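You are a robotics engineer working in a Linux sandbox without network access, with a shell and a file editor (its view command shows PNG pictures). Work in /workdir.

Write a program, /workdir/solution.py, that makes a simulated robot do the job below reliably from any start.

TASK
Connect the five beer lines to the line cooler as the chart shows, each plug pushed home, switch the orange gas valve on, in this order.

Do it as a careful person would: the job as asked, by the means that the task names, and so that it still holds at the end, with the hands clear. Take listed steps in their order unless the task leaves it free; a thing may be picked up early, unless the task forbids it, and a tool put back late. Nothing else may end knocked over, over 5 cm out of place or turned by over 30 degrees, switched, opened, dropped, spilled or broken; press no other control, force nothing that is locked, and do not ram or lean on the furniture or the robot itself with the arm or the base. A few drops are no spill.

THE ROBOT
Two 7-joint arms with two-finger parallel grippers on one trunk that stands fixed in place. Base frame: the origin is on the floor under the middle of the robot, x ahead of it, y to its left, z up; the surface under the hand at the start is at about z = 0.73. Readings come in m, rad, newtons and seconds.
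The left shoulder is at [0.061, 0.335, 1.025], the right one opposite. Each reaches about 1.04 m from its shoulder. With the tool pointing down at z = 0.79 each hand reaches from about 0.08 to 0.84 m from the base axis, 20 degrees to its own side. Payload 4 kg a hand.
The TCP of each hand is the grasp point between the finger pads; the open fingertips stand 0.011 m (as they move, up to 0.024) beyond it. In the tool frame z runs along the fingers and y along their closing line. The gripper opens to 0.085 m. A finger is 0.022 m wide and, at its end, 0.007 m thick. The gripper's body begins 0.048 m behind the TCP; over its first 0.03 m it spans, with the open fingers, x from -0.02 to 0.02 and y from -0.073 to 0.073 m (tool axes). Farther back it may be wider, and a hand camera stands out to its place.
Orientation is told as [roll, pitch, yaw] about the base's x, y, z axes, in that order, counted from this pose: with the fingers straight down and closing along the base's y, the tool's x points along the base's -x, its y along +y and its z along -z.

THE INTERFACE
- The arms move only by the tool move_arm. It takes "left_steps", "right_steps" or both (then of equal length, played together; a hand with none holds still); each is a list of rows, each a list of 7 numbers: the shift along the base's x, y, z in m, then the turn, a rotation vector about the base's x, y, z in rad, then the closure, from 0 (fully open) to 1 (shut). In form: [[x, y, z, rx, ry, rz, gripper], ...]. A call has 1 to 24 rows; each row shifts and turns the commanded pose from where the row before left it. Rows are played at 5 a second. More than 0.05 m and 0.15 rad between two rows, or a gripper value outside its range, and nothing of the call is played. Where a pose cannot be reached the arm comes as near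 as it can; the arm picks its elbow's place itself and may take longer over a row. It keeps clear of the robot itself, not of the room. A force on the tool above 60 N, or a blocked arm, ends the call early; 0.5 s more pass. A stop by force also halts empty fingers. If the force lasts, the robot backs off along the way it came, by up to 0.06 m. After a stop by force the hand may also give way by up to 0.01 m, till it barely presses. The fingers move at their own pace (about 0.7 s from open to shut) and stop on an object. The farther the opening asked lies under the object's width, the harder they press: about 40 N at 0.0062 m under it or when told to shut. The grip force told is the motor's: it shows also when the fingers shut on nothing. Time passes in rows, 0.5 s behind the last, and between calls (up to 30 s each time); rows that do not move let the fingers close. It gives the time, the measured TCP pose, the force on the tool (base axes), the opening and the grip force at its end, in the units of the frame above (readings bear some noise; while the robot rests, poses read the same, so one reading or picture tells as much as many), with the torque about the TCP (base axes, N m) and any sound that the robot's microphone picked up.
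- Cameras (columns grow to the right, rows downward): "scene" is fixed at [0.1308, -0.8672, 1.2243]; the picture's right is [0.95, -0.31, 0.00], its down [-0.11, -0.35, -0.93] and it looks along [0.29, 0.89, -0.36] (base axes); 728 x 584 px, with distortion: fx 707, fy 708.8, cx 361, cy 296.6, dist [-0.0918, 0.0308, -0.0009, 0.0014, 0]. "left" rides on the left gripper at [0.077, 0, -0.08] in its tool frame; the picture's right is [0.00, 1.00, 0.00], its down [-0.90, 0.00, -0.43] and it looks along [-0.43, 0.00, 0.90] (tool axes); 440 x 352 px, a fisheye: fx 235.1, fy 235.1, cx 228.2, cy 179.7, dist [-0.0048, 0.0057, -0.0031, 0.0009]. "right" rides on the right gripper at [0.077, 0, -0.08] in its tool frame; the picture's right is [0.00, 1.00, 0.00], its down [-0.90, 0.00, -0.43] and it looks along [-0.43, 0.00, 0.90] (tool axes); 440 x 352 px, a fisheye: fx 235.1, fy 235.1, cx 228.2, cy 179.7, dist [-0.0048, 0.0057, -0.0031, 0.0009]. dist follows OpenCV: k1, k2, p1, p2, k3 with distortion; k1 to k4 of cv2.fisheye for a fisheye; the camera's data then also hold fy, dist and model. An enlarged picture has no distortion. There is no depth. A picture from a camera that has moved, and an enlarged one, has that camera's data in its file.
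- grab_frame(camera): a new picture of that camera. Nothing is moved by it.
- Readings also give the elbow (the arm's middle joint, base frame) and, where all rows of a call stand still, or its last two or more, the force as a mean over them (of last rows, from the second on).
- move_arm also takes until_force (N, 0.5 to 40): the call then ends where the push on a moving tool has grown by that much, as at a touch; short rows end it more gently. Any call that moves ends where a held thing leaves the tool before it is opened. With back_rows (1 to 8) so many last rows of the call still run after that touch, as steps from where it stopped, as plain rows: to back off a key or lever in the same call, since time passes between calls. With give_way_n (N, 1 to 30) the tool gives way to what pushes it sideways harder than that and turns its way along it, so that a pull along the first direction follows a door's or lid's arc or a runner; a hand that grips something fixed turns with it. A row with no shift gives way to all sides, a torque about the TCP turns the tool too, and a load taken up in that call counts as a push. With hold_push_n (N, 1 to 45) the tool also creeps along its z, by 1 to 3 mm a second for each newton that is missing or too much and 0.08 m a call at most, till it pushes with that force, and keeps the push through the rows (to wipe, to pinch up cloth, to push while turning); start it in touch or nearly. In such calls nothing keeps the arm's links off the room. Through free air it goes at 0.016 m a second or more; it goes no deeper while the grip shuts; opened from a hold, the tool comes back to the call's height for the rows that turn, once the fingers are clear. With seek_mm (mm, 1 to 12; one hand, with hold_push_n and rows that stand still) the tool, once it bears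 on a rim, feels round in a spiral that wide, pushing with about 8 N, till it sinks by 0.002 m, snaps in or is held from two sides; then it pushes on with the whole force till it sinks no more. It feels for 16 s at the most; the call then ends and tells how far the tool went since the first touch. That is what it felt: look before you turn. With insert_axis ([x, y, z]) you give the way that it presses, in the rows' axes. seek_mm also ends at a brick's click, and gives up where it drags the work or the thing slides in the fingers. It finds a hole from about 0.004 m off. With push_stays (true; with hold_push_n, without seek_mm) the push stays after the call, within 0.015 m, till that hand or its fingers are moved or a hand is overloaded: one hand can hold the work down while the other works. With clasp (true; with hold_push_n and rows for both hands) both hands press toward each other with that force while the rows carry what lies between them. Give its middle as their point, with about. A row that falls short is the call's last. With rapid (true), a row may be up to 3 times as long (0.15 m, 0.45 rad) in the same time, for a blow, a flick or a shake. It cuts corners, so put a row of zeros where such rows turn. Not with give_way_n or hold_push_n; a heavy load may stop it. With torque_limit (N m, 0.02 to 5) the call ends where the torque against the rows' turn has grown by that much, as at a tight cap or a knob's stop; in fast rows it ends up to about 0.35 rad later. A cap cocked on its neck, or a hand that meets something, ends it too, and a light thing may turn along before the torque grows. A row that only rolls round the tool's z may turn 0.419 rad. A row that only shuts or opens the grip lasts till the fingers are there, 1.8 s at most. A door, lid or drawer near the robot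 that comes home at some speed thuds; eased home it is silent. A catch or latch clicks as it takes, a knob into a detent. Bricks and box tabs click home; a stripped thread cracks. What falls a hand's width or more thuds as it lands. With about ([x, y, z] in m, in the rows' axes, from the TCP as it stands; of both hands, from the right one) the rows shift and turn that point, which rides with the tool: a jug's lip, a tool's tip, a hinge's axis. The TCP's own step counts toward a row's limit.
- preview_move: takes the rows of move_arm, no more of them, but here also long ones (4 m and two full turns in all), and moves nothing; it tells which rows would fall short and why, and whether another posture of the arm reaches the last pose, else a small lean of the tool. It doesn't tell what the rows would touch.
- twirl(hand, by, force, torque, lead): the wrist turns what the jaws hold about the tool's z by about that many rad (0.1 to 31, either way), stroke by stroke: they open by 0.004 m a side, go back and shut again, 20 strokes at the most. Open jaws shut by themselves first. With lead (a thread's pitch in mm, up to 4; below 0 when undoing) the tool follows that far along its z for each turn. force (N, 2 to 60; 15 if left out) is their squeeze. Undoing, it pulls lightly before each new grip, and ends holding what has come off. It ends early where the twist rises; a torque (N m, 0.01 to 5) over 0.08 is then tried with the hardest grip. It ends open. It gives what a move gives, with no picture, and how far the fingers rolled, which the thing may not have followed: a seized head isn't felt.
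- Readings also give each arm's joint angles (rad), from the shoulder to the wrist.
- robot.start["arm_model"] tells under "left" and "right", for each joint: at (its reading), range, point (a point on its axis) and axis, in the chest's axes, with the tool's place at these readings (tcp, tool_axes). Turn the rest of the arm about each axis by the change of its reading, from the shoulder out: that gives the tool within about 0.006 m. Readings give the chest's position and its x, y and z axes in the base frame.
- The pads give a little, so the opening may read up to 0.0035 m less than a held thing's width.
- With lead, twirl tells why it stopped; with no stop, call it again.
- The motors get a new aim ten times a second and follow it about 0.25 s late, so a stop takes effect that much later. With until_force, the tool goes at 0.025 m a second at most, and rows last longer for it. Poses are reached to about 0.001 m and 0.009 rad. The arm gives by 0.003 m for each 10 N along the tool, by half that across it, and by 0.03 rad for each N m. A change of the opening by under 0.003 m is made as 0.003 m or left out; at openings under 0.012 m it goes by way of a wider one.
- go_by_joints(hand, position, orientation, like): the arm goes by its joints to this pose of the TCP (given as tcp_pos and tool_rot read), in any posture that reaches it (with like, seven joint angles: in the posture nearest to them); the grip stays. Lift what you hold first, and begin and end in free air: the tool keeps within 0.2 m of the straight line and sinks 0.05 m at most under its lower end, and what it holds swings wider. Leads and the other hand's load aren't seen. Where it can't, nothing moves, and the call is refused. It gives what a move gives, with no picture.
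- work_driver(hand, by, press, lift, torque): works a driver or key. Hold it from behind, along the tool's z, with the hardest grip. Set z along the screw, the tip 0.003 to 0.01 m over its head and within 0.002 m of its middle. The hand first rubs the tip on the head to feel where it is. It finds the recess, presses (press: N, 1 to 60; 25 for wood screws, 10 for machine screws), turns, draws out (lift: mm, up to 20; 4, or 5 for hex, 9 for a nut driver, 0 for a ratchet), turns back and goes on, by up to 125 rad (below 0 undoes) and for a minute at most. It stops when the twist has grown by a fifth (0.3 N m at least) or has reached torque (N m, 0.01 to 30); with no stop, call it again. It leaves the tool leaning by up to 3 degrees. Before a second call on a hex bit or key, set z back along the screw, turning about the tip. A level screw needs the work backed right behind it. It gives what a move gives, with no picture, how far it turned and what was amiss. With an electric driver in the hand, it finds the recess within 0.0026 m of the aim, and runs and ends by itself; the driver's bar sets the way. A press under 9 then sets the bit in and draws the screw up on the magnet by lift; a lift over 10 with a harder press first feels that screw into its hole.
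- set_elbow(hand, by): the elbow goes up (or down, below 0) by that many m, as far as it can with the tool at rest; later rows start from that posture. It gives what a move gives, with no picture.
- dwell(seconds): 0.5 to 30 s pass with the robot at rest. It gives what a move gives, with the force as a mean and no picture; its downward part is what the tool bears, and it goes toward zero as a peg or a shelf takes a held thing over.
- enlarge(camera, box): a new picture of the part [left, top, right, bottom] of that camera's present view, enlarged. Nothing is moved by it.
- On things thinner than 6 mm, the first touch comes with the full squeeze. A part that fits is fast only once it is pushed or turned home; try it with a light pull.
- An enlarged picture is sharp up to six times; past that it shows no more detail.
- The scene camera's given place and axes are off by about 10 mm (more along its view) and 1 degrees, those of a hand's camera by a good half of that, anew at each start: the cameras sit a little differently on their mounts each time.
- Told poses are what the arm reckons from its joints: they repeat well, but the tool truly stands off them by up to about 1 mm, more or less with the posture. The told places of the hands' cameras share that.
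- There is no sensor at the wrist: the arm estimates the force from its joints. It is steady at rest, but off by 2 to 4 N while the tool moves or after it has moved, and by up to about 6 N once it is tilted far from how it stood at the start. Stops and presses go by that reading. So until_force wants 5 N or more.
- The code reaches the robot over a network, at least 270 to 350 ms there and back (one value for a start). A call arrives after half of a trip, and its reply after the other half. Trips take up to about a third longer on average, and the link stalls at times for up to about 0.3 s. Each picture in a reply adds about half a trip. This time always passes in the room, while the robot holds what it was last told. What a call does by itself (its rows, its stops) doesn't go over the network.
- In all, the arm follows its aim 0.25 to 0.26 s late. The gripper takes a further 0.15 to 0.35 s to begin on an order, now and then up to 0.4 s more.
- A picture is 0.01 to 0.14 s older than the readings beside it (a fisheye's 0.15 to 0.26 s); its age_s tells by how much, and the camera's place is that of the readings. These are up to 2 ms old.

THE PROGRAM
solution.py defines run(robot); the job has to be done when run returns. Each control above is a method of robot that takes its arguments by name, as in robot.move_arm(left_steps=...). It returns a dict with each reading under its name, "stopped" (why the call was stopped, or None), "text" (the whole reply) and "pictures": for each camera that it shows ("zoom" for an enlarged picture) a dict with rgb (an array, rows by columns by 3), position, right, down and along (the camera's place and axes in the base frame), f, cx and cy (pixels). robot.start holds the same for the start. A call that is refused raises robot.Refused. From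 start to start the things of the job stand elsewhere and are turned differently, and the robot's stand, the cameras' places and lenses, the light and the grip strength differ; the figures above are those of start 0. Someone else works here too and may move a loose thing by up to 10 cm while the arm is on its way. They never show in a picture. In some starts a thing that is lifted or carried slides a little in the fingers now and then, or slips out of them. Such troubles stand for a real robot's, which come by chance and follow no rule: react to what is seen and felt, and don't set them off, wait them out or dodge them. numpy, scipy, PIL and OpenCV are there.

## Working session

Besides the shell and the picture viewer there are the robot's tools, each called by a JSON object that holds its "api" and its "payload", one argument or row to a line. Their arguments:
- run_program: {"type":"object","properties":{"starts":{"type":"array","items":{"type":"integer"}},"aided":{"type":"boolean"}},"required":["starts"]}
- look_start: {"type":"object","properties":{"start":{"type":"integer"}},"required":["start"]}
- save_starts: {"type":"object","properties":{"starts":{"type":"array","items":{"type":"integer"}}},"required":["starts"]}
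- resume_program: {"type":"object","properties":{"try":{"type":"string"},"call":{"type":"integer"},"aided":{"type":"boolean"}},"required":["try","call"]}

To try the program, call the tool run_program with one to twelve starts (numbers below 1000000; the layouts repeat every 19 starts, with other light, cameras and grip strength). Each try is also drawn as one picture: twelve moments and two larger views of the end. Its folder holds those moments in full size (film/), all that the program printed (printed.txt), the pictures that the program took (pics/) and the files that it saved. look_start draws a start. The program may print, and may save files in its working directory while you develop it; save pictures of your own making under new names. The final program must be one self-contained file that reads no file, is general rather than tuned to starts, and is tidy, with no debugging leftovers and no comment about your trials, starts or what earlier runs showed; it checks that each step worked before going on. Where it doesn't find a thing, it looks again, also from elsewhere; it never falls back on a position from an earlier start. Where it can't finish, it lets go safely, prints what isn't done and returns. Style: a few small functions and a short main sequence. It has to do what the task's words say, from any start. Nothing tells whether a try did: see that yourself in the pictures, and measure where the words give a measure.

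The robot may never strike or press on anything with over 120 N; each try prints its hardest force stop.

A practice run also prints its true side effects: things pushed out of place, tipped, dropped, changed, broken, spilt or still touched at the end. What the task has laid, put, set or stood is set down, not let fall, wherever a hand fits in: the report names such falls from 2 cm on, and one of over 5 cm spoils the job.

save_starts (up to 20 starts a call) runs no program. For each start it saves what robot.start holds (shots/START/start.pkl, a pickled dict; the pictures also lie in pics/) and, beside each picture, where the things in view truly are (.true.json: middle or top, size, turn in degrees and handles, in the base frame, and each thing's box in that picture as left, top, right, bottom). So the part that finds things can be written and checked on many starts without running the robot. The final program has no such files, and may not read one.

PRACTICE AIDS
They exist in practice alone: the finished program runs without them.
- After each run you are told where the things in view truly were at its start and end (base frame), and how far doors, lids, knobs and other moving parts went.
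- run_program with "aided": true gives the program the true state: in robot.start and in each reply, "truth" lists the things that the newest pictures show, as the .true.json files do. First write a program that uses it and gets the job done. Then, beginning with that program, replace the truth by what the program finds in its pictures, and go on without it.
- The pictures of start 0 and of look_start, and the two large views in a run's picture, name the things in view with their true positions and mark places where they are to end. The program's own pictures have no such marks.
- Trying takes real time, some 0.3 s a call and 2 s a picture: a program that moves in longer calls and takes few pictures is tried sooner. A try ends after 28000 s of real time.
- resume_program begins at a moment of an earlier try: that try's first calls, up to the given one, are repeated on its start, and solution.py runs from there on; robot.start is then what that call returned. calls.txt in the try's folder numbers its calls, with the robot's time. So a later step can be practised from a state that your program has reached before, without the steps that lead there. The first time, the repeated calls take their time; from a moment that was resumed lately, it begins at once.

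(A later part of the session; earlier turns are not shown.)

```bash
cd /workdir; ls; ls src tools; cat src/build.sh; wc -l src/*.py; grep -n "DEV" src/*.py | grep -v m_resume | cut -c1-200
```

```text
cal0.pkl
cam0.py
e1.py
e2.py
e3.py
e4.py
lib0.py
mont.py
pics
runs
shots
solution.py
src
src_v012
src_v014
src_v017
src_v019
src_v020
src_v022
src_v026
start0
t1.py
t2.py
t3.py
t4.py
t5.py
t6.py
t7.py
t8.py
t9.py
tools
v
src:
a_base.py
b_cell.py
build.sh
c_plugs.py
d_moves.py
dev.py
e_valve.py
m_main.py
m_resume.py
m_survey.py
m_test.py

tools:
brief.sh
brief2.sh
detect.py
digest.py
ed.py
held.py
kin.py
lint.py
odd.py
off.py
resume.py
show.py
t_home.py
t_loc.py
t_pull.py
t_trace.py
cd /workdir/src; cat a_base.py b_cell.py c_plugs.py d_moves.py $(ls e_valve.py 2>/dev/null) ${1:-m_main.py} dev.py > ../solution.py; python3 -c "import ast;ast.parse(open('/workdir/solution.py').read())"
  382 src/a_base.py
  301 src/b_cell.py
  165 src/c_plugs.py
  625 src/d_moves.py
   79 src/dev.py
  103 src/e_valve.py
   30 src/m_main.py
   25 src/m_resume.py
   14 src/m_survey.py
   29 src/m_test.py
 1753 total
src/c_plugs.py:23:            DBG.append((colour, plug, score, misfit))  # DEV
src/c_plugs.py:29:DBG = []  # DEV
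src/c_plugs.py:108:        print('MISFIT2', lift, droop, round(misfit, 3), _pl(fit), _err(fit, colour))  # DEV
src/d_moves.py:157:    print('SLID', np.round(1000 * (seen.at - plug.at) @ axes, 1), _err(seen, colour), 'misfit', [round(float(f[1]), 3) for f in fits])  # DEV
src/d_moves.py:240:    print('PULL', plug.at, np.round(angles_of(start.axes), 2), way)  # DEV
src/d_moves.py:281:    print('HOLD', place.at, np.round(1000 * (centred.at - place.at)))  # DEV
src/d_moves.py:293:    print('NOTE no hold', len(line))  # DEV
src/d_moves.py:322:        print('NOTE fetch', len(line), line and line[0].at)  # DEV
src/d_moves.py:415:    print('WAYS', [(round(float(w.cost), 2), round(float(w.shift @ plug.axis), 3), round(float(np.cross(plug.axis, w.side)[2]), 3), w.gap, round(float(np.linalg.norm(w.retreat)), 3)
src/d_moves.py:459:            print('HOLE', np.round(1000 * (see_hole(view, socket) - socket.hole), 1), by)  # DEV
src/d_moves.py:470:        print('RIM', np.round(1000 * (hand.pose.at - home.at), 1))  # DEV
src/d_moves.py:486:    print('PUSHED', hand.force - rest, force, snapped)  # DEV
src/d_moves.py:518:    print('HOME', socket.colour, np.round(1000 * (plug.at - socket.plug().at), 1), [round(float(misfit), 3)])  # DEV
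src/d_moves.py:526:    print('HOME', socket.colour, np.round(1000 * (plug.at - socket.plug().at), 1), [round(float(misfit), 3), 2])  # DEV
src/d_moves.py:610:            print('=== SOCKET', socket.colour, socket.hole)  # DEV
src/d_moves.py:624:            print('=== AMISS', socket.colour, socket.hole)  # DEV
src/e_valve.py:58:            print('POSTS', posts)  # DEV
src/e_valve.py:74:        print('LAG', lag, hand.reply['right_ft_torque'])  # DEV
src/e_valve.py:92:        print('LEFT', to_go)  # DEV
src/m_main.py:27:        print('SUCCESS')  # DEV
```

```bash
cd /workdir; cat src/a_base.py
```

```text
"""Connects the five beer lines as the chart shows, then switches the gas on.

The hand cameras find the sockets (which also calibrates them), read the chart
and find each plug; a plug is measured again in the hand before it is pushed home.
Lengths are in m, angles in rad, forces in N, places in the base frame.
"""
import functools
import itertools
from collections import namedtuple

import cv2
import numpy as np
from scipy import ndimage, optimize
from scipy.spatial.transform import Rotation

UP = np.array([0.0, 0.0, 1.0])
HUES = {"yellow": 49, "red": 3, "blue": 221, "green": 129, "purple": 293}
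COLOURS = list(HUES)

# The things of the job. A plug is measured from the middle of its coloured body.
COUNTER_Z, COUNTER_DEPTH, SOCKET_HEIGHT, HOLE_RADIUS = 0.73, 0.275, 0.040, 0.0042
COOLER_PITCH, RAIL_PITCH = 0.05, 0.06
PLUG_RADIUS, PLUG_FRONT, PLUG_TIP, PLUG_COLLAR = 0.0075, 0.015, 0.031, -0.021
LINE_RADIUS = 0.0025
BAR_LENGTH, BAR_PITCH = 0.117, 0.032
HANDLE_TOP, HANDLE_LENGTH, HANDLE_WIDTH, HANDLE_HEEL = 0.060, 0.068, 0.014, 0.011

# The robot, in tool axes.
FINGERS_DOWN = np.diag([-1.0, 1.0, -1.0])
CAMERA_AT = np.array([0.077, 0.0, -0.08])
CAMERA_LOOKS = np.array([-0.431, 0.0, 0.902])
FINGERTIP, WRIST, FULL_GAP = 0.0237, 0.31, 0.085
LEAST_YAW = -2.0
NEAREST_WRIST, FARTHEST_WRIST = 0.25, 0.71
ELBOW_OUT = (-0.45, 0.65, -1.35, 1.95, 0.75, 1.15, 1.9)
TRAVEL_Z = 0.96

# Handling: the place of the pads along a plug, openings around it, and where it is carried and staged.
GRIP_AT, WIDE_GAP, NARROW_GAP = -0.003, 0.024, 0.019
CARRY_HEIGHTS, LANE, STAGE, HOME_WITHIN = (0.055, 0.11), 0.085, 0.041, 0.0018

Pose = namedtuple("Pose", "at axes")
Plug = namedtuple("Plug", "at axis")
Box = namedtuple("Box", "at axes half")


class CannotFinish(Exception):
    """The job has to be left undone."""


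# ---------------------------------------------------------------- geometry

def unit(v):
    return v / np.linalg.norm(v, axis=-1, keepdims=True)


def heading(yaw, rise=0.0):
    return np.array([np.cos(yaw) * np.cos(rise), np.sin(yaw) * np.cos(rise), np.sin(rise)])


def yaw_of(v):
    return np.arctan2(v[1], v[0])


def level_axes(yaw):
    """Columns: ahead, left and up."""
    return np.column_stack([heading(yaw), heading(yaw + np.pi / 2), UP])


def attitude(yaw, roll=0.0, lean=0.0, flipped=False):
    """Tool axes for fingers that lean ahead toward yaw and are rolled about that heading.

    The camera is behind the fingers, or ahead of them when flipped.
    """
    axes = Rotation.from_euler("ZXY", [yaw, roll, -lean]).as_matrix() @ FINGERS_DOWN
    return axes * (-1, -1, 1) if flipped else axes


def angles_of(axes):
    """The inverse of attitude, with the yaw within the wrist's range."""
    yaw, roll, pitch = Rotation.from_matrix(axes @ FINGERS_DOWN).as_euler("ZXY")
    return np.array([(yaw - LEAST_YAW) % (2 * np.pi) + LEAST_YAW, roll, -pitch])


def shifted(pose, by):
    return Pose(pose.at + by, pose.axes)


def at_height(pose, z):
    return shifted(pose, (z - pose.at[2]) * UP)


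def between(start, end, step=0.04, turn=0.12):
    """Poses in even steps after start, up to end."""
    first, last = angles_of(start.axes), angles_of(end.axes)
    count = int(max(np.linalg.norm(end.at - start.at) / step, np.linalg.norm(last - first) / turn)) + 1
    return [Pose(start.at + k * (end.at - start.at), attitude(*(first + k * (last - first))))
            for k in np.arange(1, count + 1) / count]


def grid(middle, across, down, width, height, pixel):
    """The points of a flat picture of that size."""
    u = np.arange(-round(width / pixel / 2), round(width / pixel / 2) + 1) * pixel
    v = np.arange(-round(height / pixel / 2), round(height / pixel / 2) + 1) * pixel
    return middle + u[None, :, None] * across + v[:, None, None] * down


def clearance(points, boxes):
    """Each point's distance to the nearest box; below zero inside one."""
    least = np.full(points.shape[:-1], 1.0)
    for box in boxes:
        out = np.abs((points - box.at) @ box.axes) - box.half
        least = np.minimum(least, np.linalg.norm(np.maximum(out, 0), axis=-1) + np.minimum(out.max(-1), 0))
    return least


def hand_outline(gap):
    """Points on the edges of the gripper and its cameras, in tool axes."""
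    half = gap / 2
    finger = [(0.011, half + 0.007, FINGERTIP), (0.011, half + 0.012, 0.012), (0.011, half + 0.0135, -0.008),
              (0.0135, half + 0.031, -0.019), (0.0135, 0.067, -0.064), (0.0135, 0.067, -0.075)]
    knuckle = [(0.0195, half + 0.016, -0.011), (0.0195, 0.02, -0.08), (0.03, 0.03, -0.098),
               (0.034, 0.034, -0.3)]
    lamp = [(-0.06, 0.02, -0.083), (-0.06, 0.02, -0.12)]
    camera = [(0.06, 0.02, -0.068), (0.098, 0.02, -0.078), (0.098, 0.02, -0.11), (0.085, 0.046, -0.135)]
    points = []
    for edge, sides in ((finger, (1, -1)), (knuckle, (1, -1)), (lamp, (1,)), (camera, (1,))):
        line = np.vstack([np.linspace(a, b, int(np.linalg.norm(np.subtract(a, b)) / 0.012) + 2)
                          for a, b in zip(edge, edge[1:])])
        points += [line * (x, y, 1) for x in sides for y in (1, -1)]
    return np.vstack(points)


# ---------------------------------------------------------------- pictures

class View:
    """A picture of a hand camera; mount is that camera's shift and turn off its told place.

    In a close-up, where gloss and shadow make a plug pale, fainter colours count.
    """

    def __init__(self, picture, tool_axes, mount, close_up=False):
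        self.picture, self.tool_axes, self.faintest = picture, tool_axes, 0.07 if close_up else 0.14
        self.rgb = white_balanced(picture["rgb"])
        self.focal = np.array([picture["f"], picture.get("fy", picture["f"])])
        self.middle = np.array([picture["cx"], picture["cy"]])
        self.remount(mount)

    def remount(self, mount):
        turn = Rotation.from_rotvec(self.tool_axes @ mount[3:]).as_matrix()
        self.origin = self.picture["position"] + self.tool_axes @ mount[:3]
        self.axes = turn @ np.column_stack([self.picture[k] for k in ("right", "down", "along")])

    def radius(self, angle):
        """How far out in the picture a ray at that angle to the lens's axis lies."""
        if self.picture.get("model") != "fisheye":
            return np.tan(np.minimum(angle, 1.5))
        return angle * np.polyval([*self.picture["dist"][::-1], 1], np.minimum(angle, 1.5) ** 2)

    def project(self, points):
        seen = (points - self.origin) @ self.axes
        out = np.hypot(seen[..., 0], seen[..., 1]) + 1e-12
        return seen[..., :2] * (self.radius(np.arctan2(out, seen[..., 2])) / out)[..., None] * self.focal + self.middle

    def rays(self, pixels):
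        flat = (np.asarray(pixels) - self.middle) / self.focal
        out = np.linalg.norm(flat, axis=-1, keepdims=True) + 1e-12
        table = np.linspace(0, 1.45, 2000)
        angle = np.interp(out, self.radius(table), table)
        return np.concatenate([flat / out * np.sin(angle), np.cos(angle)], -1) @ self.axes.T

    def on_plane(self, pixels, point, normal):
        rays = self.rays(pixels)
        return self.origin + rays * (((point - self.origin) @ normal) / (rays @ normal))[..., None]

    def warp(self, image, points):
        """What image, laid over this picture, shows at a grid of points."""
        pixels = self.project(points).astype(np.float32)
        return cv2.remap(image, pixels[..., 0], pixels[..., 1], cv2.INTER_LINEAR)

    def plan(self, image, height):
        """The image as a map of the level plane at that height, and the map's points."""
        points = grid(np.r_[self.origin[:2], height], *np.eye(3)[:2], 0.72, 0.72, 0.001)
        return self.warp(image, points), points

    def grey(self):
        return self.rgb.mean(-1)

    def tint(self, hue, spread):
        """For each pixel, from 0 to 1, how surely it has that hue.

        A blurred edge is cut at about half, and a streak of glare between coloured parts counts as coloured.
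        """
        red, green, blue = np.moveaxis(cv2.GaussianBlur(self.rgb, (0, 0), 0.5), -1, 0)
        a, b = red - (green + blue) / 2, (green - blue) * 0.866
        off = np.abs((np.degrees(np.arctan2(b, a)) - hue + 180) % 360 - 180)
        chroma = np.hypot(a, b) * np.clip((spread + 4 - off) / 8, 0, 1)
        brightness = np.maximum(np.maximum(red, green), blue)
        strength = chroma / (brightness + 15)
        share = chroma / (cv2.dilate(chroma, np.ones((7, 7))) + 1)
        sure = np.clip(np.minimum(0.875 * (strength / self.faintest - 1), (share - 0.25) / 0.35), 0, 1).astype(np.float32)
        enclosed = cv2.morphologyEx(sure, cv2.MORPH_CLOSE, np.ones((int(0.05 * self.focal[0]) | 1,) * 2))
        return np.maximum(sure, enclosed * (brightness > 215) * np.clip(chroma / 12 - 1, 0, 1)).astype(np.float32)

    def tints(self):
        return {name: self.tint(hue, 16 if name in ("yellow", "red") else 26) for name, hue in HUES.items()}

    def others(self, colour):
        """For each pixel, how surely it shows a line of another colour."""
        return np.max([tint for name, tint in self.tints.items() if name != colour], 0)


def white_balanced(rgb):
    """The picture without the colour cast that its greyish parts show."""
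    pixels = rgb.reshape(-1, 3)[::7].astype(np.float32)
    most, least = pixels.max(1), pixels.min(1)
    greyish = pixels[(least > 0.65 * most) & (least > 25) & (most < 250)]
    cast = np.median(greyish / greyish.mean(1, keepdims=True), 0) if len(greyish) > 100 else np.ones(3)
    return (rgb / cast).astype(np.float32)


def blobs(mask, least):
    """The pixels (column, row) of each patch of the mask with at least that area."""
    labels, _ = ndimage.label(mask)
    found = []
    for number, (rows, columns) in enumerate(ndimage.find_objects(labels), 1):
        pixels = np.argwhere(labels[rows, columns] == number)[:, ::-1] + (columns.start, rows.start)
        if len(pixels) >= least:
            found.append(pixels)
    return found


def bar_of(points):
    """The two ends and the width of the bar that flat points fill."""
    middle = points.mean(0)
    spread, directions = np.linalg.eigh(np.cov(points.T))
    width, length = np.sqrt(12 * np.maximum(spread, 0))
    return middle + np.outer([-0.5, 0.5], directions[:, 1] * length), width


def matches(plan, unseen, points, stencil, least):
    """Yields the place, yaw and score of each spot of a plan (1 px a mm) that fits the stencil, best first.

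    The stencil lists strips: from and to along the thing, the distances to either side (mm), and a weight.
    What is unseen near the thing counts mostly for it and never against it.
    """
    places, weights = [], []
    for first, last, asides, weight in stencil:
        strip = list(itertools.product(range(first, last + 1, 2), {*asides, *(-v for v in asides)}))
        places += strip
        weights += [weight / len(strip)] * len(strip)
    filled = np.minimum(plan + 0.8 * np.minimum(unseen, cv2.dilate(plan, np.ones((11, 11)))), 1)
    layers, layer = np.stack([plan, filled]), np.greater(weights, 0).astype(int)
    thick = (cv2.blur(filled, (9, 9)) > 0.7) & (cv2.blur(plan, (41, 41)) < 0.75)
    seeds = np.argwhere(thick[50:-50, 50:-50]) + 50
    yaws = np.linspace(-np.pi, np.pi, 120, endpoint=False)
    offsets = [np.round(places @ level_axes(yaw)[1::-1, :2].T).astype(int) for yaw in yaws]
    scores = np.array([layers[layer, seeds[:, :1] + at[:, 0], seeds[:, 1:] + at[:, 1]] @ weights for at in offsets])
    while scores.size and scores.max() > least:
        turn, seed = np.unravel_index(scores.argmax(), scores.shape)
        at = points[tuple(seeds[seed])]
        yield at, yaws[turn], scores.max()
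        scores[:, (np.abs((points[tuple(seeds.T)] - at) @ level_axes(yaws[turn])) < (0.025, 0.0095, 1)).all(1)] = 0


# ---------------------------------------------------------------- the hands

class Hand:
    """One arm with its gripper and camera."""

    def __init__(self, robot, name):
        self.robot, self.name, self.reply = robot, name, robot.start
        self.shoulder = np.add(robot.start["chest position"], robot.start["arm_model"][name]["point"][1])
        self.aim, self.opening, self.mount = self.pose, FULL_GAP, np.zeros(6)

    @property
    def pose(self):
        turn = Rotation.from_euler("xyz", self.reply[self.name + "_tool_rot"]).as_matrix()
        return Pose(np.array(self.reply[self.name + "_tcp_pos"]), turn @ FINGERS_DOWN)

    @property
    def force(self):
        return np.array(self.reply[self.name + "_wrist_force"])

    @property
    def gap(self):
        return self.reply[self.name + "_finger_gap"]

    @property
    def contorted(self):
        """Whether the arm has left the posture with the elbow up and out, from which it reaches everything."""
        joints, elbow = self.reply[self.name + "_joint angles"], self.reply[self.name + "_elbow"] - self.shoulder
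        to_wrist = self.pose.at - WRIST * self.pose.axes[:, 2] - self.shoulder
        upright = unit(np.cross(elbow, to_wrist)) @ unit(np.cross(UP, to_wrist)) > np.cos(1.0)
        return not upright or joints[1] < 0.1 or joints[2] > -0.3 or joints[5] < 0.3 or np.abs(joints).max() > 3.0

    def eased(self, pose):
        """The pose, tilted as little as brings the wrist within the arm's range."""
        way = self.shoulder - pose.at
        span, back = np.linalg.norm(way), -pose.axes[:, 2]
        limits = (span ** 2 + WRIST ** 2 - np.square([NEAREST_WRIST, FARTHEST_WRIST])) / (2 * span * WRIST)
        angle = np.arccos(back @ way / span)
        tilt = np.clip(angle, *np.arccos(np.clip(limits, -1, 1))) - angle
        return Pose(pose.at, Rotation.from_rotvec(unit(np.cross(way, back)) * tilt).as_matrix() @ pose.axes)

    def reaches(self, *poses):
        return all(NEAREST_WRIST <= np.linalg.norm(pose.at - WRIST * pose.axes[:, 2] - self.shoulder) <= FARTHEST_WRIST
                   for pose in poses)

    def turns_to(self, pose):
        """Whether the last joint has the range for that yaw; it has more to the right where the arm points there."""
        return np.clip(yaw_of(pose.at - self.shoulder) - 0.75, -1.45, -0.8) < angles_of(pose.axes)[0] < 3.8

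    def play(self, poses, **options):
        """Steps the aim through the poses. False if the robot stopped on the way."""
        rows = []
        for pose in poses:
            step = np.r_[pose.at - self.aim.at, Rotation.from_matrix(pose.axes @ self.aim.axes.T).as_rotvec()]
            count = int(max(np.linalg.norm(step[:3]) / 0.048, np.linalg.norm(step[3:]) / 0.145)) + 1
            rows += [[float(v) for v in (*step / count, 1 - self.opening / FULL_GAP)]] * count
            self.aim = pose
        for first in range(0, len(rows), 24):
            self.reply = self.robot.move_arm(**{self.name + "_steps": rows[first:first + 24]}, **options)
            if self.reply["stopped"] or "out of reach" in self.reply["text"]:
                self.aim = self.pose
                return False
        return True

    def move(self, *goals, guard=None, step=0.04, settle=False):
        """Goes by way of the goals; with guard, until the force has grown by that much. True on arrival.

        With settle it comes to rest in free air, and later steps count from where it then truly is.
        """
        poses = []
        for start, end in zip((self.aim,) + goals, goals):
            poses += [self.eased(pose) for pose in between(start, end, step)]
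        done = self.play(poses + poses[-1:] * (2 * settle), **({"until_force": guard} if guard else {}))
        if settle:
            self.aim = self.pose
        return done and np.linalg.norm(self.pose.at - goals[-1].at) < 0.006

    def rearrange(self, pose):
        """Goes to a pose in free air and takes up a posture with the elbow up and out."""
        turn = Rotation.from_matrix(pose.axes @ FINGERS_DOWN).as_euler("xyz")
        try:
            self.reply = self.robot.go_by_joints(hand=self.name, position=pose.at.tolist(), orientation=turn.tolist(),
                                                 like=list(ELBOW_OUT))
            self.aim = self.pose
        except self.robot.Refused:
            self.move(pose)

    def grip(self, opening):
        self.opening = opening
        self.play([self.aim] * 3)

    def look(self, target=None, size=0.0):
        """A picture; with a target, one enlarged to about that size around it."""
        if target is None:
            picture = self.robot.grab_frame(camera=self.name)["pictures"][self.name]
            return View(picture, self.pose.axes, self.mount)
        pose, lens = self.pose, self.robot.start["pictures"][self.name]
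        seen = (target - pose.at) @ pose.axes - CAMERA_AT - self.mount[:3]
        seen = seen @ np.column_stack([(0, 1, 0), np.cross(CAMERA_LOOKS, (0, 1, 0)), CAMERA_LOOKS])
        out = np.hypot(*seen[:2]) + 1e-9
        pixel = seen[:2] / out * np.arctan2(out, seen[2]) * lens["f"] + (lens["cx"], lens["cy"])
        frame = np.array(lens["rgb"].shape[1::-1])
        half = min(np.arctan2(size / 2, np.linalg.norm(seen)) * lens["f"], frame[1] / 2)
        pixel = np.clip(pixel, half, frame - half)
        box = [int(v) for v in (*(pixel - half), *(pixel + half))]
        picture = self.robot.enlarge(camera=self.name, box=box)["pictures"]["zoom"]
        return View(picture, pose.axes, self.mount, close_up=size < 0.1)


def facing(target, axes, distance):
    """The pose with those axes in which the hand camera looks at the target from that distance."""
    return Pose(target - axes @ (CAMERA_AT + distance * CAMERA_LOOKS), axes)


def overhead(target, axes, height):
    """The pose with those axes in which the hand camera is that high over the target."""
    return Pose(target + height * UP - axes @ CAMERA_AT, axes)
```

```bash
cd /workdir; cat src/b_cell.py src/c_plugs.py
```

```text
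# ---------------------------------------------------------------- the sockets

class Row:
    """Five sockets side by side in an upright face, counted from the left."""

    def __init__(self, middle, yaw, pitch):
        self.middle, self.yaw, self.pitch = middle, yaw, pitch
        self.sightings = []

    @property
    def inward(self):
        return heading(self.yaw)

    @property
    def left(self):
        return heading(self.yaw + np.pi / 2)

    @property
    def holes(self):
        return self.middle + np.outer(2 - np.arange(5), self.left * self.pitch)

    def box(self, middle, half):
        """A box placed in the row's own axes: inward, left and up."""
        return Box(self.middle + level_axes(self.yaw) @ middle, level_axes(self.yaw), np.array(half))

    def signs(self, view, image, width):
        """What stands over each socket, seen from straight ahead."""
        return [view.warp(image, grid(hole + 0.0205 * UP, -self.left, -UP, width, 0.026, 0.0005))
                for hole in self.holes]


def dark_spots(view, size):
    """The pixels at the middles of dark, oval spots of about that size on a light ground."""
    grey = view.grey()
    ground = cv2.morphologyEx(grey, cv2.MORPH_CLOSE, np.ones((int(size) * 2 + 3,) * 2, np.uint8))
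    dark = 1 - grey / np.maximum(ground, 1)
    spots = []
    for pixels in blobs((dark > 0.4) & (ground > 35), max(4, 0.12 * size ** 2)):
        spread = np.linalg.eigvalsh(np.cov(pixels.T, bias=True)) + 1 / 12
        filled = (len(pixels) + 1.5) / (4 * np.pi * np.sqrt(spread.prod()))
        if filled > 0.92 and spread[1] < 6 * spread[0] and 4 * np.sqrt(spread[1]) < 1.9 * size:
            spots.append(np.average(pixels, 0, dark[pixels[:, 1], pixels[:, 0]] - 0.35))
    return np.reshape(spots, (-1, 2))


def spot_row(view, pitch):
    """The row of sockets with that pitch, or None unless the view shows all five of its holes."""
    spots = dark_spots(view, 2 * HOLE_RADIUS * view.focal[0] / 0.29)
    spots = spots[view.rays(spots)[:, 2] < -0.2]
    points = view.on_plane(spots, (COUNTER_Z + SOCKET_HEIGHT) * UP, UP)
    best, least = None, 0.005
    for a, b in itertools.combinations(points, 2):
        scale = 4 * pitch / np.linalg.norm(a - b)
        if abs(scale - 1) < 0.085 and abs(a[1] - b[1]) > abs(a[0] - b[0]):
            misses = [np.linalg.norm(points - (a + k * (b - a)), axis=1).min() for k in (0.25, 0.5, 0.75)]
            cost = max(misses) + 0.02 * abs(scale - 1)
            if cost < least:
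                yaw = yaw_of(np.cross((a - b) * np.sign(a[1] - b[1]), UP))
                best, least = Row((a + b) / 2, yaw, pitch), cost
    return best


def sight_holes(view, row):
    """The numbers and the pixels of the row's holes that the view shows."""
    spots = dark_spots(view, 2 * HOLE_RADIUS * view.focal[0] / np.linalg.norm(row.middle - view.origin))
    offsets = view.on_plane(spots, row.middle, row.inward)[:, None] - row.holes
    best, most = (np.zeros(0, int), np.zeros((0, 2))), 2.0
    for offset in offsets[np.linalg.norm(offsets, axis=-1) < 0.024]:
        spot, number = np.nonzero(np.linalg.norm(offsets - offset, axis=-1) < 0.009)
        votes = len(set(number)) - np.linalg.norm(offset) / 0.015
        if len(number) >= 3 and votes + 1 > most:
            best, most = (number, spots[spot]), votes + 1
    return best


def adjust(rows, hands):
    """Fits the rows' places and the cameras' mounts to all sightings of the holes."""
    def misses(values):
        for hand, mount in zip(hands, values[:12].reshape(2, 6)):
            hand.mount = mount.copy()
        found = [values[:12] / np.tile([0.02] * 3 + [0.03] * 3, 2)]
        for row, place, guess in zip(rows, values[12:].reshape(-1, 4), start[12:].reshape(-1, 4)):
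            row.middle, row.yaw = place[:3].copy(), place[3]
            found.append((place - guess) / (0.1, 0.1, 0.02, 0.2))
            for hand, view, numbers, pixels in row.sightings:
                view.remount(hand.mount)
                found.append((view.project(row.holes[numbers]) - pixels).ravel())
        return np.concatenate(found)

    start = np.concatenate([hand.mount for hand in hands] + [[*row.middle, row.yaw] for row in rows])
    misses(optimize.least_squares(misses, start, loss="soft_l1", f_scale=0.7, x_scale=0.01).x)


class Cell:
    """What is known of the workplace: the hands, the two rows of sockets and what stands in the way."""

    def __init__(self, robot):
        self.left, self.right = self.hands = Hand(robot, "left"), Hand(robot, "right")
        self.cooler = self.rail = self.valve = None
        self.fixtures, self.filled, self.last_seen, self.misses = [], set(), {}, []

    @property
    def counter(self):
        return (self.cooler.middle[2] + self.rail.middle[2]) / 2 - SOCKET_HEIGHT

    @property
    def units(self):
        """The cooler, the rail and the fobs on it."""
        return [self.cooler.box((0.07, 0, 0), (0.07, 0.134, 0.06)), self.rail.box((0.03, 0, 0), (0.03, 0.154, 0.031)),
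                self.rail.box((0.03, 0, 0), (0.022, 0.142, 0.148))]

    @property
    def obstacles(self):
        plugs = [s.row.box((-0.018, (2 - s.number) * s.row.pitch, 0), (0.018, 0.008, 0.008)) for s in self.filled]
        return self.units + plugs + self.fixtures

    def room(self, poses, gap=0.025):
        """The least distance between a hand in these poses and the obstacles."""
        outline = hand_outline(gap)
        return clearance(np.array([pose.at + outline @ pose.axes.T for pose in poses]), self.obstacles).min()

    def travel(self, hand, goal):
        """Moves the empty hand to the goal, as high as it takes to clear everything. True on arrival."""
        for z in (self.counter + 0.075, self.counter + 0.14, TRAVEL_Z):
            way = [hand.aim, *(at_height(pose, max(z, pose.at[2])) for pose in (hand.aim, goal)), goal]
            crossing = [hand.eased(pose) for pose in between(way[1], way[2], 0.02)]
            if self.room(crossing, hand.opening) > min(0.015, self.room(way[1:3], hand.opening) - 0.001):
                break
        return hand.move(*way[1:], settle=True)


def find_row(hand, pitch, side):
    """Looks along the counter, from that side on, for the row with that pitch."""
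    for y, yaw, x in ((0.18, 0, 0.35), (0.28, 0, 0.38), (0.08, 0, 0.38), (0.2, -0.15, 0.43), (0.36, 0, 0.33), (0, 0, 0.33)):
        hand.move(Pose(np.array([x, side * y, TRAVEL_Z]), attitude(side * yaw, lean=0.42)), settle=True)
        ahead = hand.pose.at + hand.pose.axes @ (CAMERA_AT + CAMERA_LOOKS)
        row = spot_row(hand.look(ahead, 2.0), pitch) or spot_row(hand.look(), pitch)
        if row:
            return row
    raise CannotFinish("the sockets were not found")


def survey_row(cell, hand, row, wanted=4):
    """Sights the row's holes from several sides, which also calibrates the hand's camera."""
    angles = ((0, 0, 0.3), (0, 0.45, 0.4), (0.5, 0, 0.45), (0, 0, 0.75), (-0.5, 0, 0.45), (0, -0.45, 0.4),
              (0.3, 0.3, 0.6), (-0.3, -0.3, 0.6), (0.3, 0, 0.2), (-0.3, 0, 0.2))
    for yaw, roll, lean in angles:
        pose = facing(row.middle + 0.012 * UP, attitude(row.yaw + yaw, roll, lean), 0.23)
        if wanted and hand.reaches(pose) and cell.room([pose], FULL_GAP) > 0.02 and cell.travel(hand, pose):
            view = hand.look()
            numbers, pixels = sight_holes(view, row)
            if len(numbers):
                row.sightings.append((hand, view, numbers, pixels))
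                adjust([cell.cooler, cell.rail], cell.hands)
                wanted -= 1
    if wanted > 1:
        raise CannotFinish("the sockets could not be measured")


def ready(hand):
    """A pose high over the counter, between the shoulder and the middle."""
    return Pose(hand.shoulder + (0.32, -0.16 * np.sign(hand.shoulder[1]), 0.0), attitude(0))


def park(cell):
    """Takes the right hand out of the left one's way."""
    cell.travel(cell.right, Pose(cell.right.shoulder + (0.25, -0.3, 0.0), attitude(0)))


def unwind(cell):
    """Brings the left arm back to its usual posture, if it has left that."""
    hand = cell.left
    if hand.contorted:
        hand.move(at_height(hand.aim, max(hand.aim.at[2], TRAVEL_Z + 0.04)))
        hand.rearrange(ready(hand))


def survey(cell):
    left, right = cell.hands
    left.rearrange(ready(left))
    right.rearrange(ready(right))
    cell.cooler, cell.rail = find_row(left, COOLER_PITCH, 1), find_row(right, RAIL_PITCH, -1)
    survey_row(cell, right, cell.rail)
    cell.valve = find_valve(cell)
    cell.fixtures.append(Box(cell.valve.pivot + 0.023 * heading(cell.valve.yaw) - 0.03 * UP, level_axes(cell.valve.yaw),
                             np.array([0.036, 0.012, 0.031])))
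    park(cell)
    survey_row(cell, left, cell.rail)
    survey_row(cell, left, cell.cooler)


# ---------------------------------------------------------------- the chart

class Socket(namedtuple("Socket", "row number colour")):
    def __str__(self):
        return f"the {self.colour} line's " + ("cooler port" if self.row.pitch == COOLER_PITCH else "fob outlet")

    @property
    def hole(self):
        return self.row.holes[self.number]

    def plug(self, short=0.0):
        """A plug in line with this socket and that far short of home."""
        return Plug(self.hole - (PLUG_FRONT + short) * self.row.inward, self.row.inward)


def chart_point(along, row):
    """Flat chart coordinates: along the bars from their middle, and down from the top bar."""
    return np.stack(np.broadcast_arrays(along, np.multiply(row, BAR_PITCH)), -1).astype(np.float32)


def through(homography, points):
    return cv2.perspectiveTransform(points.reshape(1, -1, 2), homography).reshape(points.shape)


def spot_chart(view):
    """The homography from the chart to the picture and the bars' colours from the top, or None."""
    tints = np.dstack([view.tints[name] for name in COLOURS])
    bars = []
    for layer in np.moveaxis(tints, -1, 0):
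        for pixels in blobs(layer > 0.5, 50):
            ends, width = bar_of(pixels)
            length = np.linalg.norm(ends[1] - ends[0])
            if 5 * width < length < 25 * width and len(pixels) > 0.8 * length * width:
                rays = view.rays(ends)
                bars.append(ends if np.cross(rays[0], rays[1])[2] < 0 else ends[::-1])

    def shares(rows):
        u, v = np.round(through(homography, chart_point(np.linspace(-0.45, 0.45, 15) * BAR_LENGTH, rows[:, None]))).T
        return tints[v.clip(0, len(tints) - 1).astype(int), u.clip(0, tints.shape[1] - 1).astype(int)].mean(0)

    best, most = None, 3.3
    for upper, lower in itertools.permutations(bars, 2):
        if view.rays(upper)[:, 2].sum() < view.rays(lower)[:, 2].sum():
            continue
        for first, second in itertools.combinations(range(5), 2):
            corners = chart_point(np.array([-0.5, 0.5, -0.5, 0.5]) * BAR_LENGTH, [first, first, second, second])
            homography = cv2.getPerspectiveTransform(corners, np.vstack([upper, lower]).astype(np.float32))
            on_bars = shares(np.arange(5.0))
            rows, colours = optimize.linear_sum_assignment(-on_bars)
            score = on_bars[rows, colours].sum() - shares(np.arange(4) + 0.5).sum() + 0.1 * (second - first)
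            if score > most and on_bars[rows, colours].min() > 0.4:
                best, most = (homography, [COLOURS[k] for k in colours]), score
    return best


def chart_box(view, homography):
    """The chart as an obstacle, placed by the size of its bars in the view."""
    flat = chart_point(np.array([-0.5, 0.5, -0.5, 0.5]) * BAR_LENGTH, [0, 0, 4, 4])
    rays = view.rays(through(homography, flat)) @ view.axes
    _, turn, shift = cv2.solvePnP(np.c_[flat, np.zeros(4)], rays[:, :2] / rays[:, 2:], np.eye(3), None,
                                  flags=cv2.SOLVEPNP_IPPE)
    axes = view.axes @ cv2.Rodrigues(turn)[0]
    middle = view.origin + view.axes @ shift.ravel() + axes @ (-0.013, 0.045, 0.04)
    return Box(middle, axes, np.array([0.148, 0.125, 0.046]))


def match_numerals(cell, view, homography):
    """For each bar, the cooler port under the numeral that stands beside the bar; None if unclear."""
    signs = np.median([cell.cooler.signs(seen, seen.grey(), 0.02) for _, seen, _, _ in cell.cooler.sightings], 0)
    likeness = np.zeros((5, 5))
    for bar in range(5):
        for pixel in (0.00058, 0.00063, 0.00068):
            flat = grid(chart_point(0.705 * BAR_LENGTH, bar), np.array([1, 0]), np.array([0, 1]), 0.04, 0.046, pixel)
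            pixels = through(homography, flat.astype(np.float32))
            patch = cv2.remap(view.grey(), pixels[..., 0], pixels[..., 1], cv2.INTER_LINEAR)
            scores = [cv2.matchTemplate(patch, sign.astype(np.float32), cv2.TM_CCOEFF_NORMED).max() for sign in signs]
            likeness[bar] = np.maximum(likeness[bar], scores)
    ranked = sorted((likeness[range(5), ports].sum(), ports) for ports in itertools.permutations(range(5)))
    return ranked[-1][1] if ranked[-1][0] > max(3.0, ranked[-2][0] + 0.15) else None


def outlet_numbers(rail):
    """For each colour, the fob outlet under the label of that colour."""
    shares = np.mean([[np.mean(rail.signs(view, view.tints[name], 0.05), (1, 2)) for name in COLOURS]
                      for _, view, _, _ in rail.sightings], 0)
    colours, numbers = optimize.linear_sum_assignment(-shares)
    if shares[colours, numbers].min() < 0.1:
        raise CannotFinish("the labels of the fob outlets could not be read")
    return dict(zip(COLOURS, numbers))


def read_chart(cell):
    """For each colour, its two sockets: the cooler port and the fob outlet."""
    hand, row, outlets = cell.left, cell.cooler, outlet_numbers(cell.rail)
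    for side, yaw, back in ((0.2, 0.35, 0.13), (0.3, 0.1, 0.1), (0.1, 0.7, 0.1), (0, 0, 0.15), (-0.4, 0, 0.15)):
        pose = at_height(Pose(row.middle + side * row.left - back * row.inward, attitude(row.yaw + yaw, lean=0.6)), 1.0)
        cell.travel(hand, pose)
        view = hand.look()
        chart = spot_chart(view)
        if chart:
            view = hand.look(chart_box(view, chart[0]).at, 0.36)
            chart = spot_chart(view)
        ports = chart and match_numerals(cell, view, chart[0])
        if ports:
            cell.fixtures.append(chart_box(view, chart[0]))
            return {colour: (Socket(row, port, colour), Socket(cell.rail, outlets[colour], colour))
                    for colour, port in zip(chart[1], ports)}
    raise CannotFinish("the chart could not be read")


# ---------------------------------------------------------------- seeing plugs

# Colour on a plug's body and line; none beside them, on its tip or on its collar.
PLUG_STENCIL = ((-12, 12, (0, 3, 5), 1.0), (-30, -24, (0, 1), 0.3), (-12, 12, (11,), -0.3), (-30, -20, (7,), -0.2),
                (19, 31, (0, 2, 5), -0.6), (-19, -17, (0, 2, 4), -0.2))


def hidden(cell, view, point):
    """Whether an obstacle stands between the camera and the point."""
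    return clearance(np.linspace(point, view.origin, 150), cell.obstacles).min() < 0.001


def spot_plugs(cell, view, colour):
    """The loose plugs of that colour that the view shows, taken to lie on the counter."""
    (plan, points), (unseen, _) = (view.plan(image, cell.counter + PLUG_RADIUS)
                                   for image in (view.tints[colour], view.others(colour)))
    plugs = []
    for at, yaw, score in matches(plan, unseen, points, PLUG_STENCIL, 0.85):
        if not hidden(cell, view, at):
            plug, misfit = fit_plug([view], colour, Plug(at, heading(yaw)), np.eye(3), (0.003, 0.003, 0, 0, 0, 0.1))
            DBG.append((colour, plug, score, misfit))  # DEV
            if score - 2 * misfit > 0.78:
                plugs.append(plug)
    return plugs


DBG = []  # DEV
def sketch(plug, origin, rays, blur, bleed):
    """How much of the plug's colour each ray would meet, and where it passes the plug: along it and aside."""
    slant = rays @ plug.axis
    sine = np.sqrt(np.maximum(1 - slant ** 2, 1e-9))
    offset = origin - plug.at
    aside = np.abs(np.cross(rays, plug.axis) @ offset) / sine
    along = (offset @ plug.axis - slant * (rays @ offset)) / sine ** 2
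    parts = [(PLUG_FRONT, PLUG_TIP, 0.004, 0), (-PLUG_FRONT, PLUG_FRONT, 0.97 * PLUG_RADIUS, 1),
             (PLUG_COLLAR, -PLUG_FRONT, 0.005, 0), (PLUG_COLLAR - 0.01, PLUG_COLLAR, LINE_RADIUS, 1)]
    parts.sort(key=lambda part: -max(part[0] - offset @ plug.axis, offset @ plug.axis - part[1]))
    colour = np.zeros(len(rays))
    for first, last, radius, coloured in parts:
        chord = np.abs(slant) * np.sqrt(np.maximum(radius ** 2 - aside ** 2, 0))
        inside = np.minimum(radius - aside, np.minimum(along - first, last - along) * sine + chord)
        colour += (coloured - colour) * np.clip(0.5 + (inside + (2 * coloured - 1) * bleed) / blur, 0, 1)
    return colour, along, aside


def sample(view, image, plug, blur, strip):
    """The rays that pass within strip of the plug's axis, the colour along each, and how far each counts.

    The image's layers are the plug's colour and that of other lines, which may cover it.
    """
    across = unit(np.cross(plug.axis, plug.at - view.origin))
    points = grid(plug.at, across, unit(np.cross(plug.at - view.origin, across)), 0.028, 0.07, 0.0005)
    own, other = np.moveaxis(view.warp(image, points), -1, 0)
    clear = 1 - cv2.dilate(other, np.ones((5, 5)))
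    seen, share = (cv2.GaussianBlur(layer, (0, 0), blur / 0.002).ravel() for layer in (own * clear, clear))
    rays = unit(points.reshape(-1, 3) - view.origin)
    _, along, aside = sketch(plug, view.origin, rays, blur, 0)
    near = (aside < strip) & (along > PLUG_COLLAR - 0.004) & (along < PLUG_TIP + 0.003)
    return rays[near], (seen / (share + 1e-3))[near], clear.ravel()[near]


def fit_plug(views, colour, guess, axes, spread, strip=PLUG_RADIUS + 0.002):
    """The plug that best explains the views, and how ill it does so (0 to 1).

    It may differ from the guess by about spread: three shifts along the columns of axes, then three turns about them.
    Only what lies within strip of its axis counts.
    """
    def varied(values):
        change = values[:6] * spread
        return Plug(guess.at + axes @ change[:3], Rotation.from_rotvec(axes @ change[3:]).apply(guess.axis))

    def sampled(values):
        return [sample(view, image, varied(values), blur, strip) for view, image in zip(views, images)]

    def misses(values, samples):
        bleed = 0.001 * np.tanh(values[6] / 5)
        return np.concatenate([(sketch(varied(values), view.origin, rays, blur, bleed)[0] - seen) * weights
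                               for view, (rays, seen, weights) in zip(views, samples)])

    images, values = [np.dstack([view.tints[colour], view.others(colour)]) for view in views], np.zeros(7)
    for blur in (0.005, 0.0025, 0.0012):
        values = optimize.least_squares(lambda values, samples: np.r_[0.6 * misses(values, samples), values], values,
                                        args=(sampled(values),), max_nfev=25).x
    samples = sampled(values)
    weights = np.concatenate([weights for _, _, weights in samples])
    return varied(values), np.abs(misses(values, samples)).sum() / weights.sum() if weights.mean() > 0.3 else 1.0


def right_way_round(view, colour, plug):
    """The plug, reversed if the view shows its line at the other end."""
    ahead, behind = (view.warp(view.tints[colour], grid(plug.at + along * plug.axis, np.cross(UP, plug.axis), plug.axis,
                                                        0.006, 0.006, 0.001)).max(1).mean() for along in (0.026, -0.026))
    return Plug(plug.at, -plug.axis) if ahead > behind + 0.4 else plug


def locate_plug(cell, views, colour, plug):
    """The plug, so far known from the first view alone, as both views show it; or None.

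    It may lie flat, on top of lines, or nose down with its tail held up by its own line.
    """
    ray = (views[0].origin - plug.at) / (views[0].origin - plug.at)[2]
    best, least, floor = None, 0.13, cell.counter + PLUG_RADIUS
    for lift, droop in ((0, 0), (0.005, 0.25), (0.012, 0.55), (0.01, 0), (0.019, 0.9), (0.022, 0.2)):
        guess = Plug(plug.at + lift * ray, unit(plug.axis - np.tan(droop) * ray))
        fit, misfit = fit_plug(views, colour, guess, level_axes(yaw_of(guess.axis)), (0.003, 0.002, 0.001, 0, 0.03, 0.05))
        print('MISFIT2', lift, droop, round(misfit, 3), _pl(fit), _err(fit, colour))  # DEV
        if misfit < least and fit.at[2] > floor - 0.002:
            best, least = Plug(np.r_[fit.at[:2], max(fit.at[2], floor)], fit.axis), misfit - 0.01
    return best and right_way_round(views[-1], colour, best)


def sight_plugs(cell, view):
    """The loose plugs that the view shows, by colour; the cell remembers where they were."""
    plugs = {colour: spot_plugs(cell, view, colour) for colour in COLOURS}
    cell.last_seen.update({colour: np.mean([plug.at for plug in found], 0) for colour, found in plugs.items() if found})
    return plugs


def trace_line(cell, view, colour, plug, steps=26):
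    """Places along the plug's line, 0.01 m apart, each pointing the way to the plug.

    The best few hundred paths are followed side by side, which bridges the stretches where the line is covered.
    """
    image = cv2.GaussianBlur(view.tints[colour] + 0.4 * view.others(colour), (0, 0), 1.0)
    tail = plug.at + np.outer((PLUG_COLLAR, PLUG_COLLAR - 0.01), plug.axis)
    start, onward = view.on_plane(view.project(tail), (cell.counter + LINE_RADIUS) * UP, UP)
    turns, paths = np.linspace(-0.7, 0.7, 15), np.array([[start, start + 1e-4 * unit(onward - start)]])
    scores, peaks, best, most = np.zeros(1), np.zeros(1), paths[0], 0
    while len(paths) and paths.shape[1] < steps + 2:
        yaws = yaw_of((paths[:, -1] - paths[:, -2]).T)[:, None] + turns
        strides = 0.01 * np.stack([np.cos(yaws), np.sin(yaws), 0 * yaws], -1)
        ends = paths[:, -1:] + strides
        seen = np.mean([view.warp(image, ends - k * strides) for k in (0, 0.33, 0.67)], 0)
        fresh = np.linalg.norm(ends[:, :, None] - paths[:, None], axis=-1).min(-1) > 0.006
        totals = (scores[:, None] + seen * fresh - 0.4 - 0.7 * turns ** 2).ravel()
        order = np.argsort(-totals)
        order = order[totals[order] > peaks[order // len(turns)] - 2.0]
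        cells = np.round(np.c_[ends.reshape(-1, 3)[order] / 0.003, yaws.ravel()[order] / 0.25])
        order = order[np.sort(np.unique(cells, axis=0, return_index=True)[1])[:200]]
        paths = np.concatenate([paths[order // len(turns)], ends.reshape(-1, 1, 3)[order]], 1)
        scores, peaks = totals[order], np.maximum(peaks[order // len(turns)], totals[order])
        if len(paths) and scores[0] > most:
            best, most = paths[0], scores[0]
    return [Plug(at, unit(nearer - farther)) for nearer, at, farther in zip(best[1:], best[2:], best[3:])]


def centre_on_line(view, colour, place):
    """The place moved sideways to where the view shows the line, which may hang in the air."""
    strip = grid(place.at, np.cross(UP, place.axis), place.axis, 0.04, 0.016, 0.001)
    shown = ndimage.gaussian_filter1d(view.warp(view.tints[colour], strip).mean(0), 1.5)
    middle = strip[len(strip) // 2]
    return Plug(middle[np.argmax(shown - 15 * np.linalg.norm(middle - place.at, axis=1))], place.axis)


def crowding(views, colour, points):
    """How surely something of that colour is at each point of a grid: some view shows it and none sees through it."""
    shown, free = [], []
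    for view in views:
        ray = (points - view.origin) @ view.tool_axes
        past_fingers = ray[..., 2] * (CAMERA_AT[0] - 0.011) > -ray[..., 0] * (FINGERTIP - CAMERA_AT[2])
        shown.append(view.warp(view.tints[colour], points) * past_fingers)
        free.append(view.warp(1 - view.tints[colour], points) * past_fingers)
    return np.minimum(np.max(shown, 0), 1 - np.max(free, 0))
```

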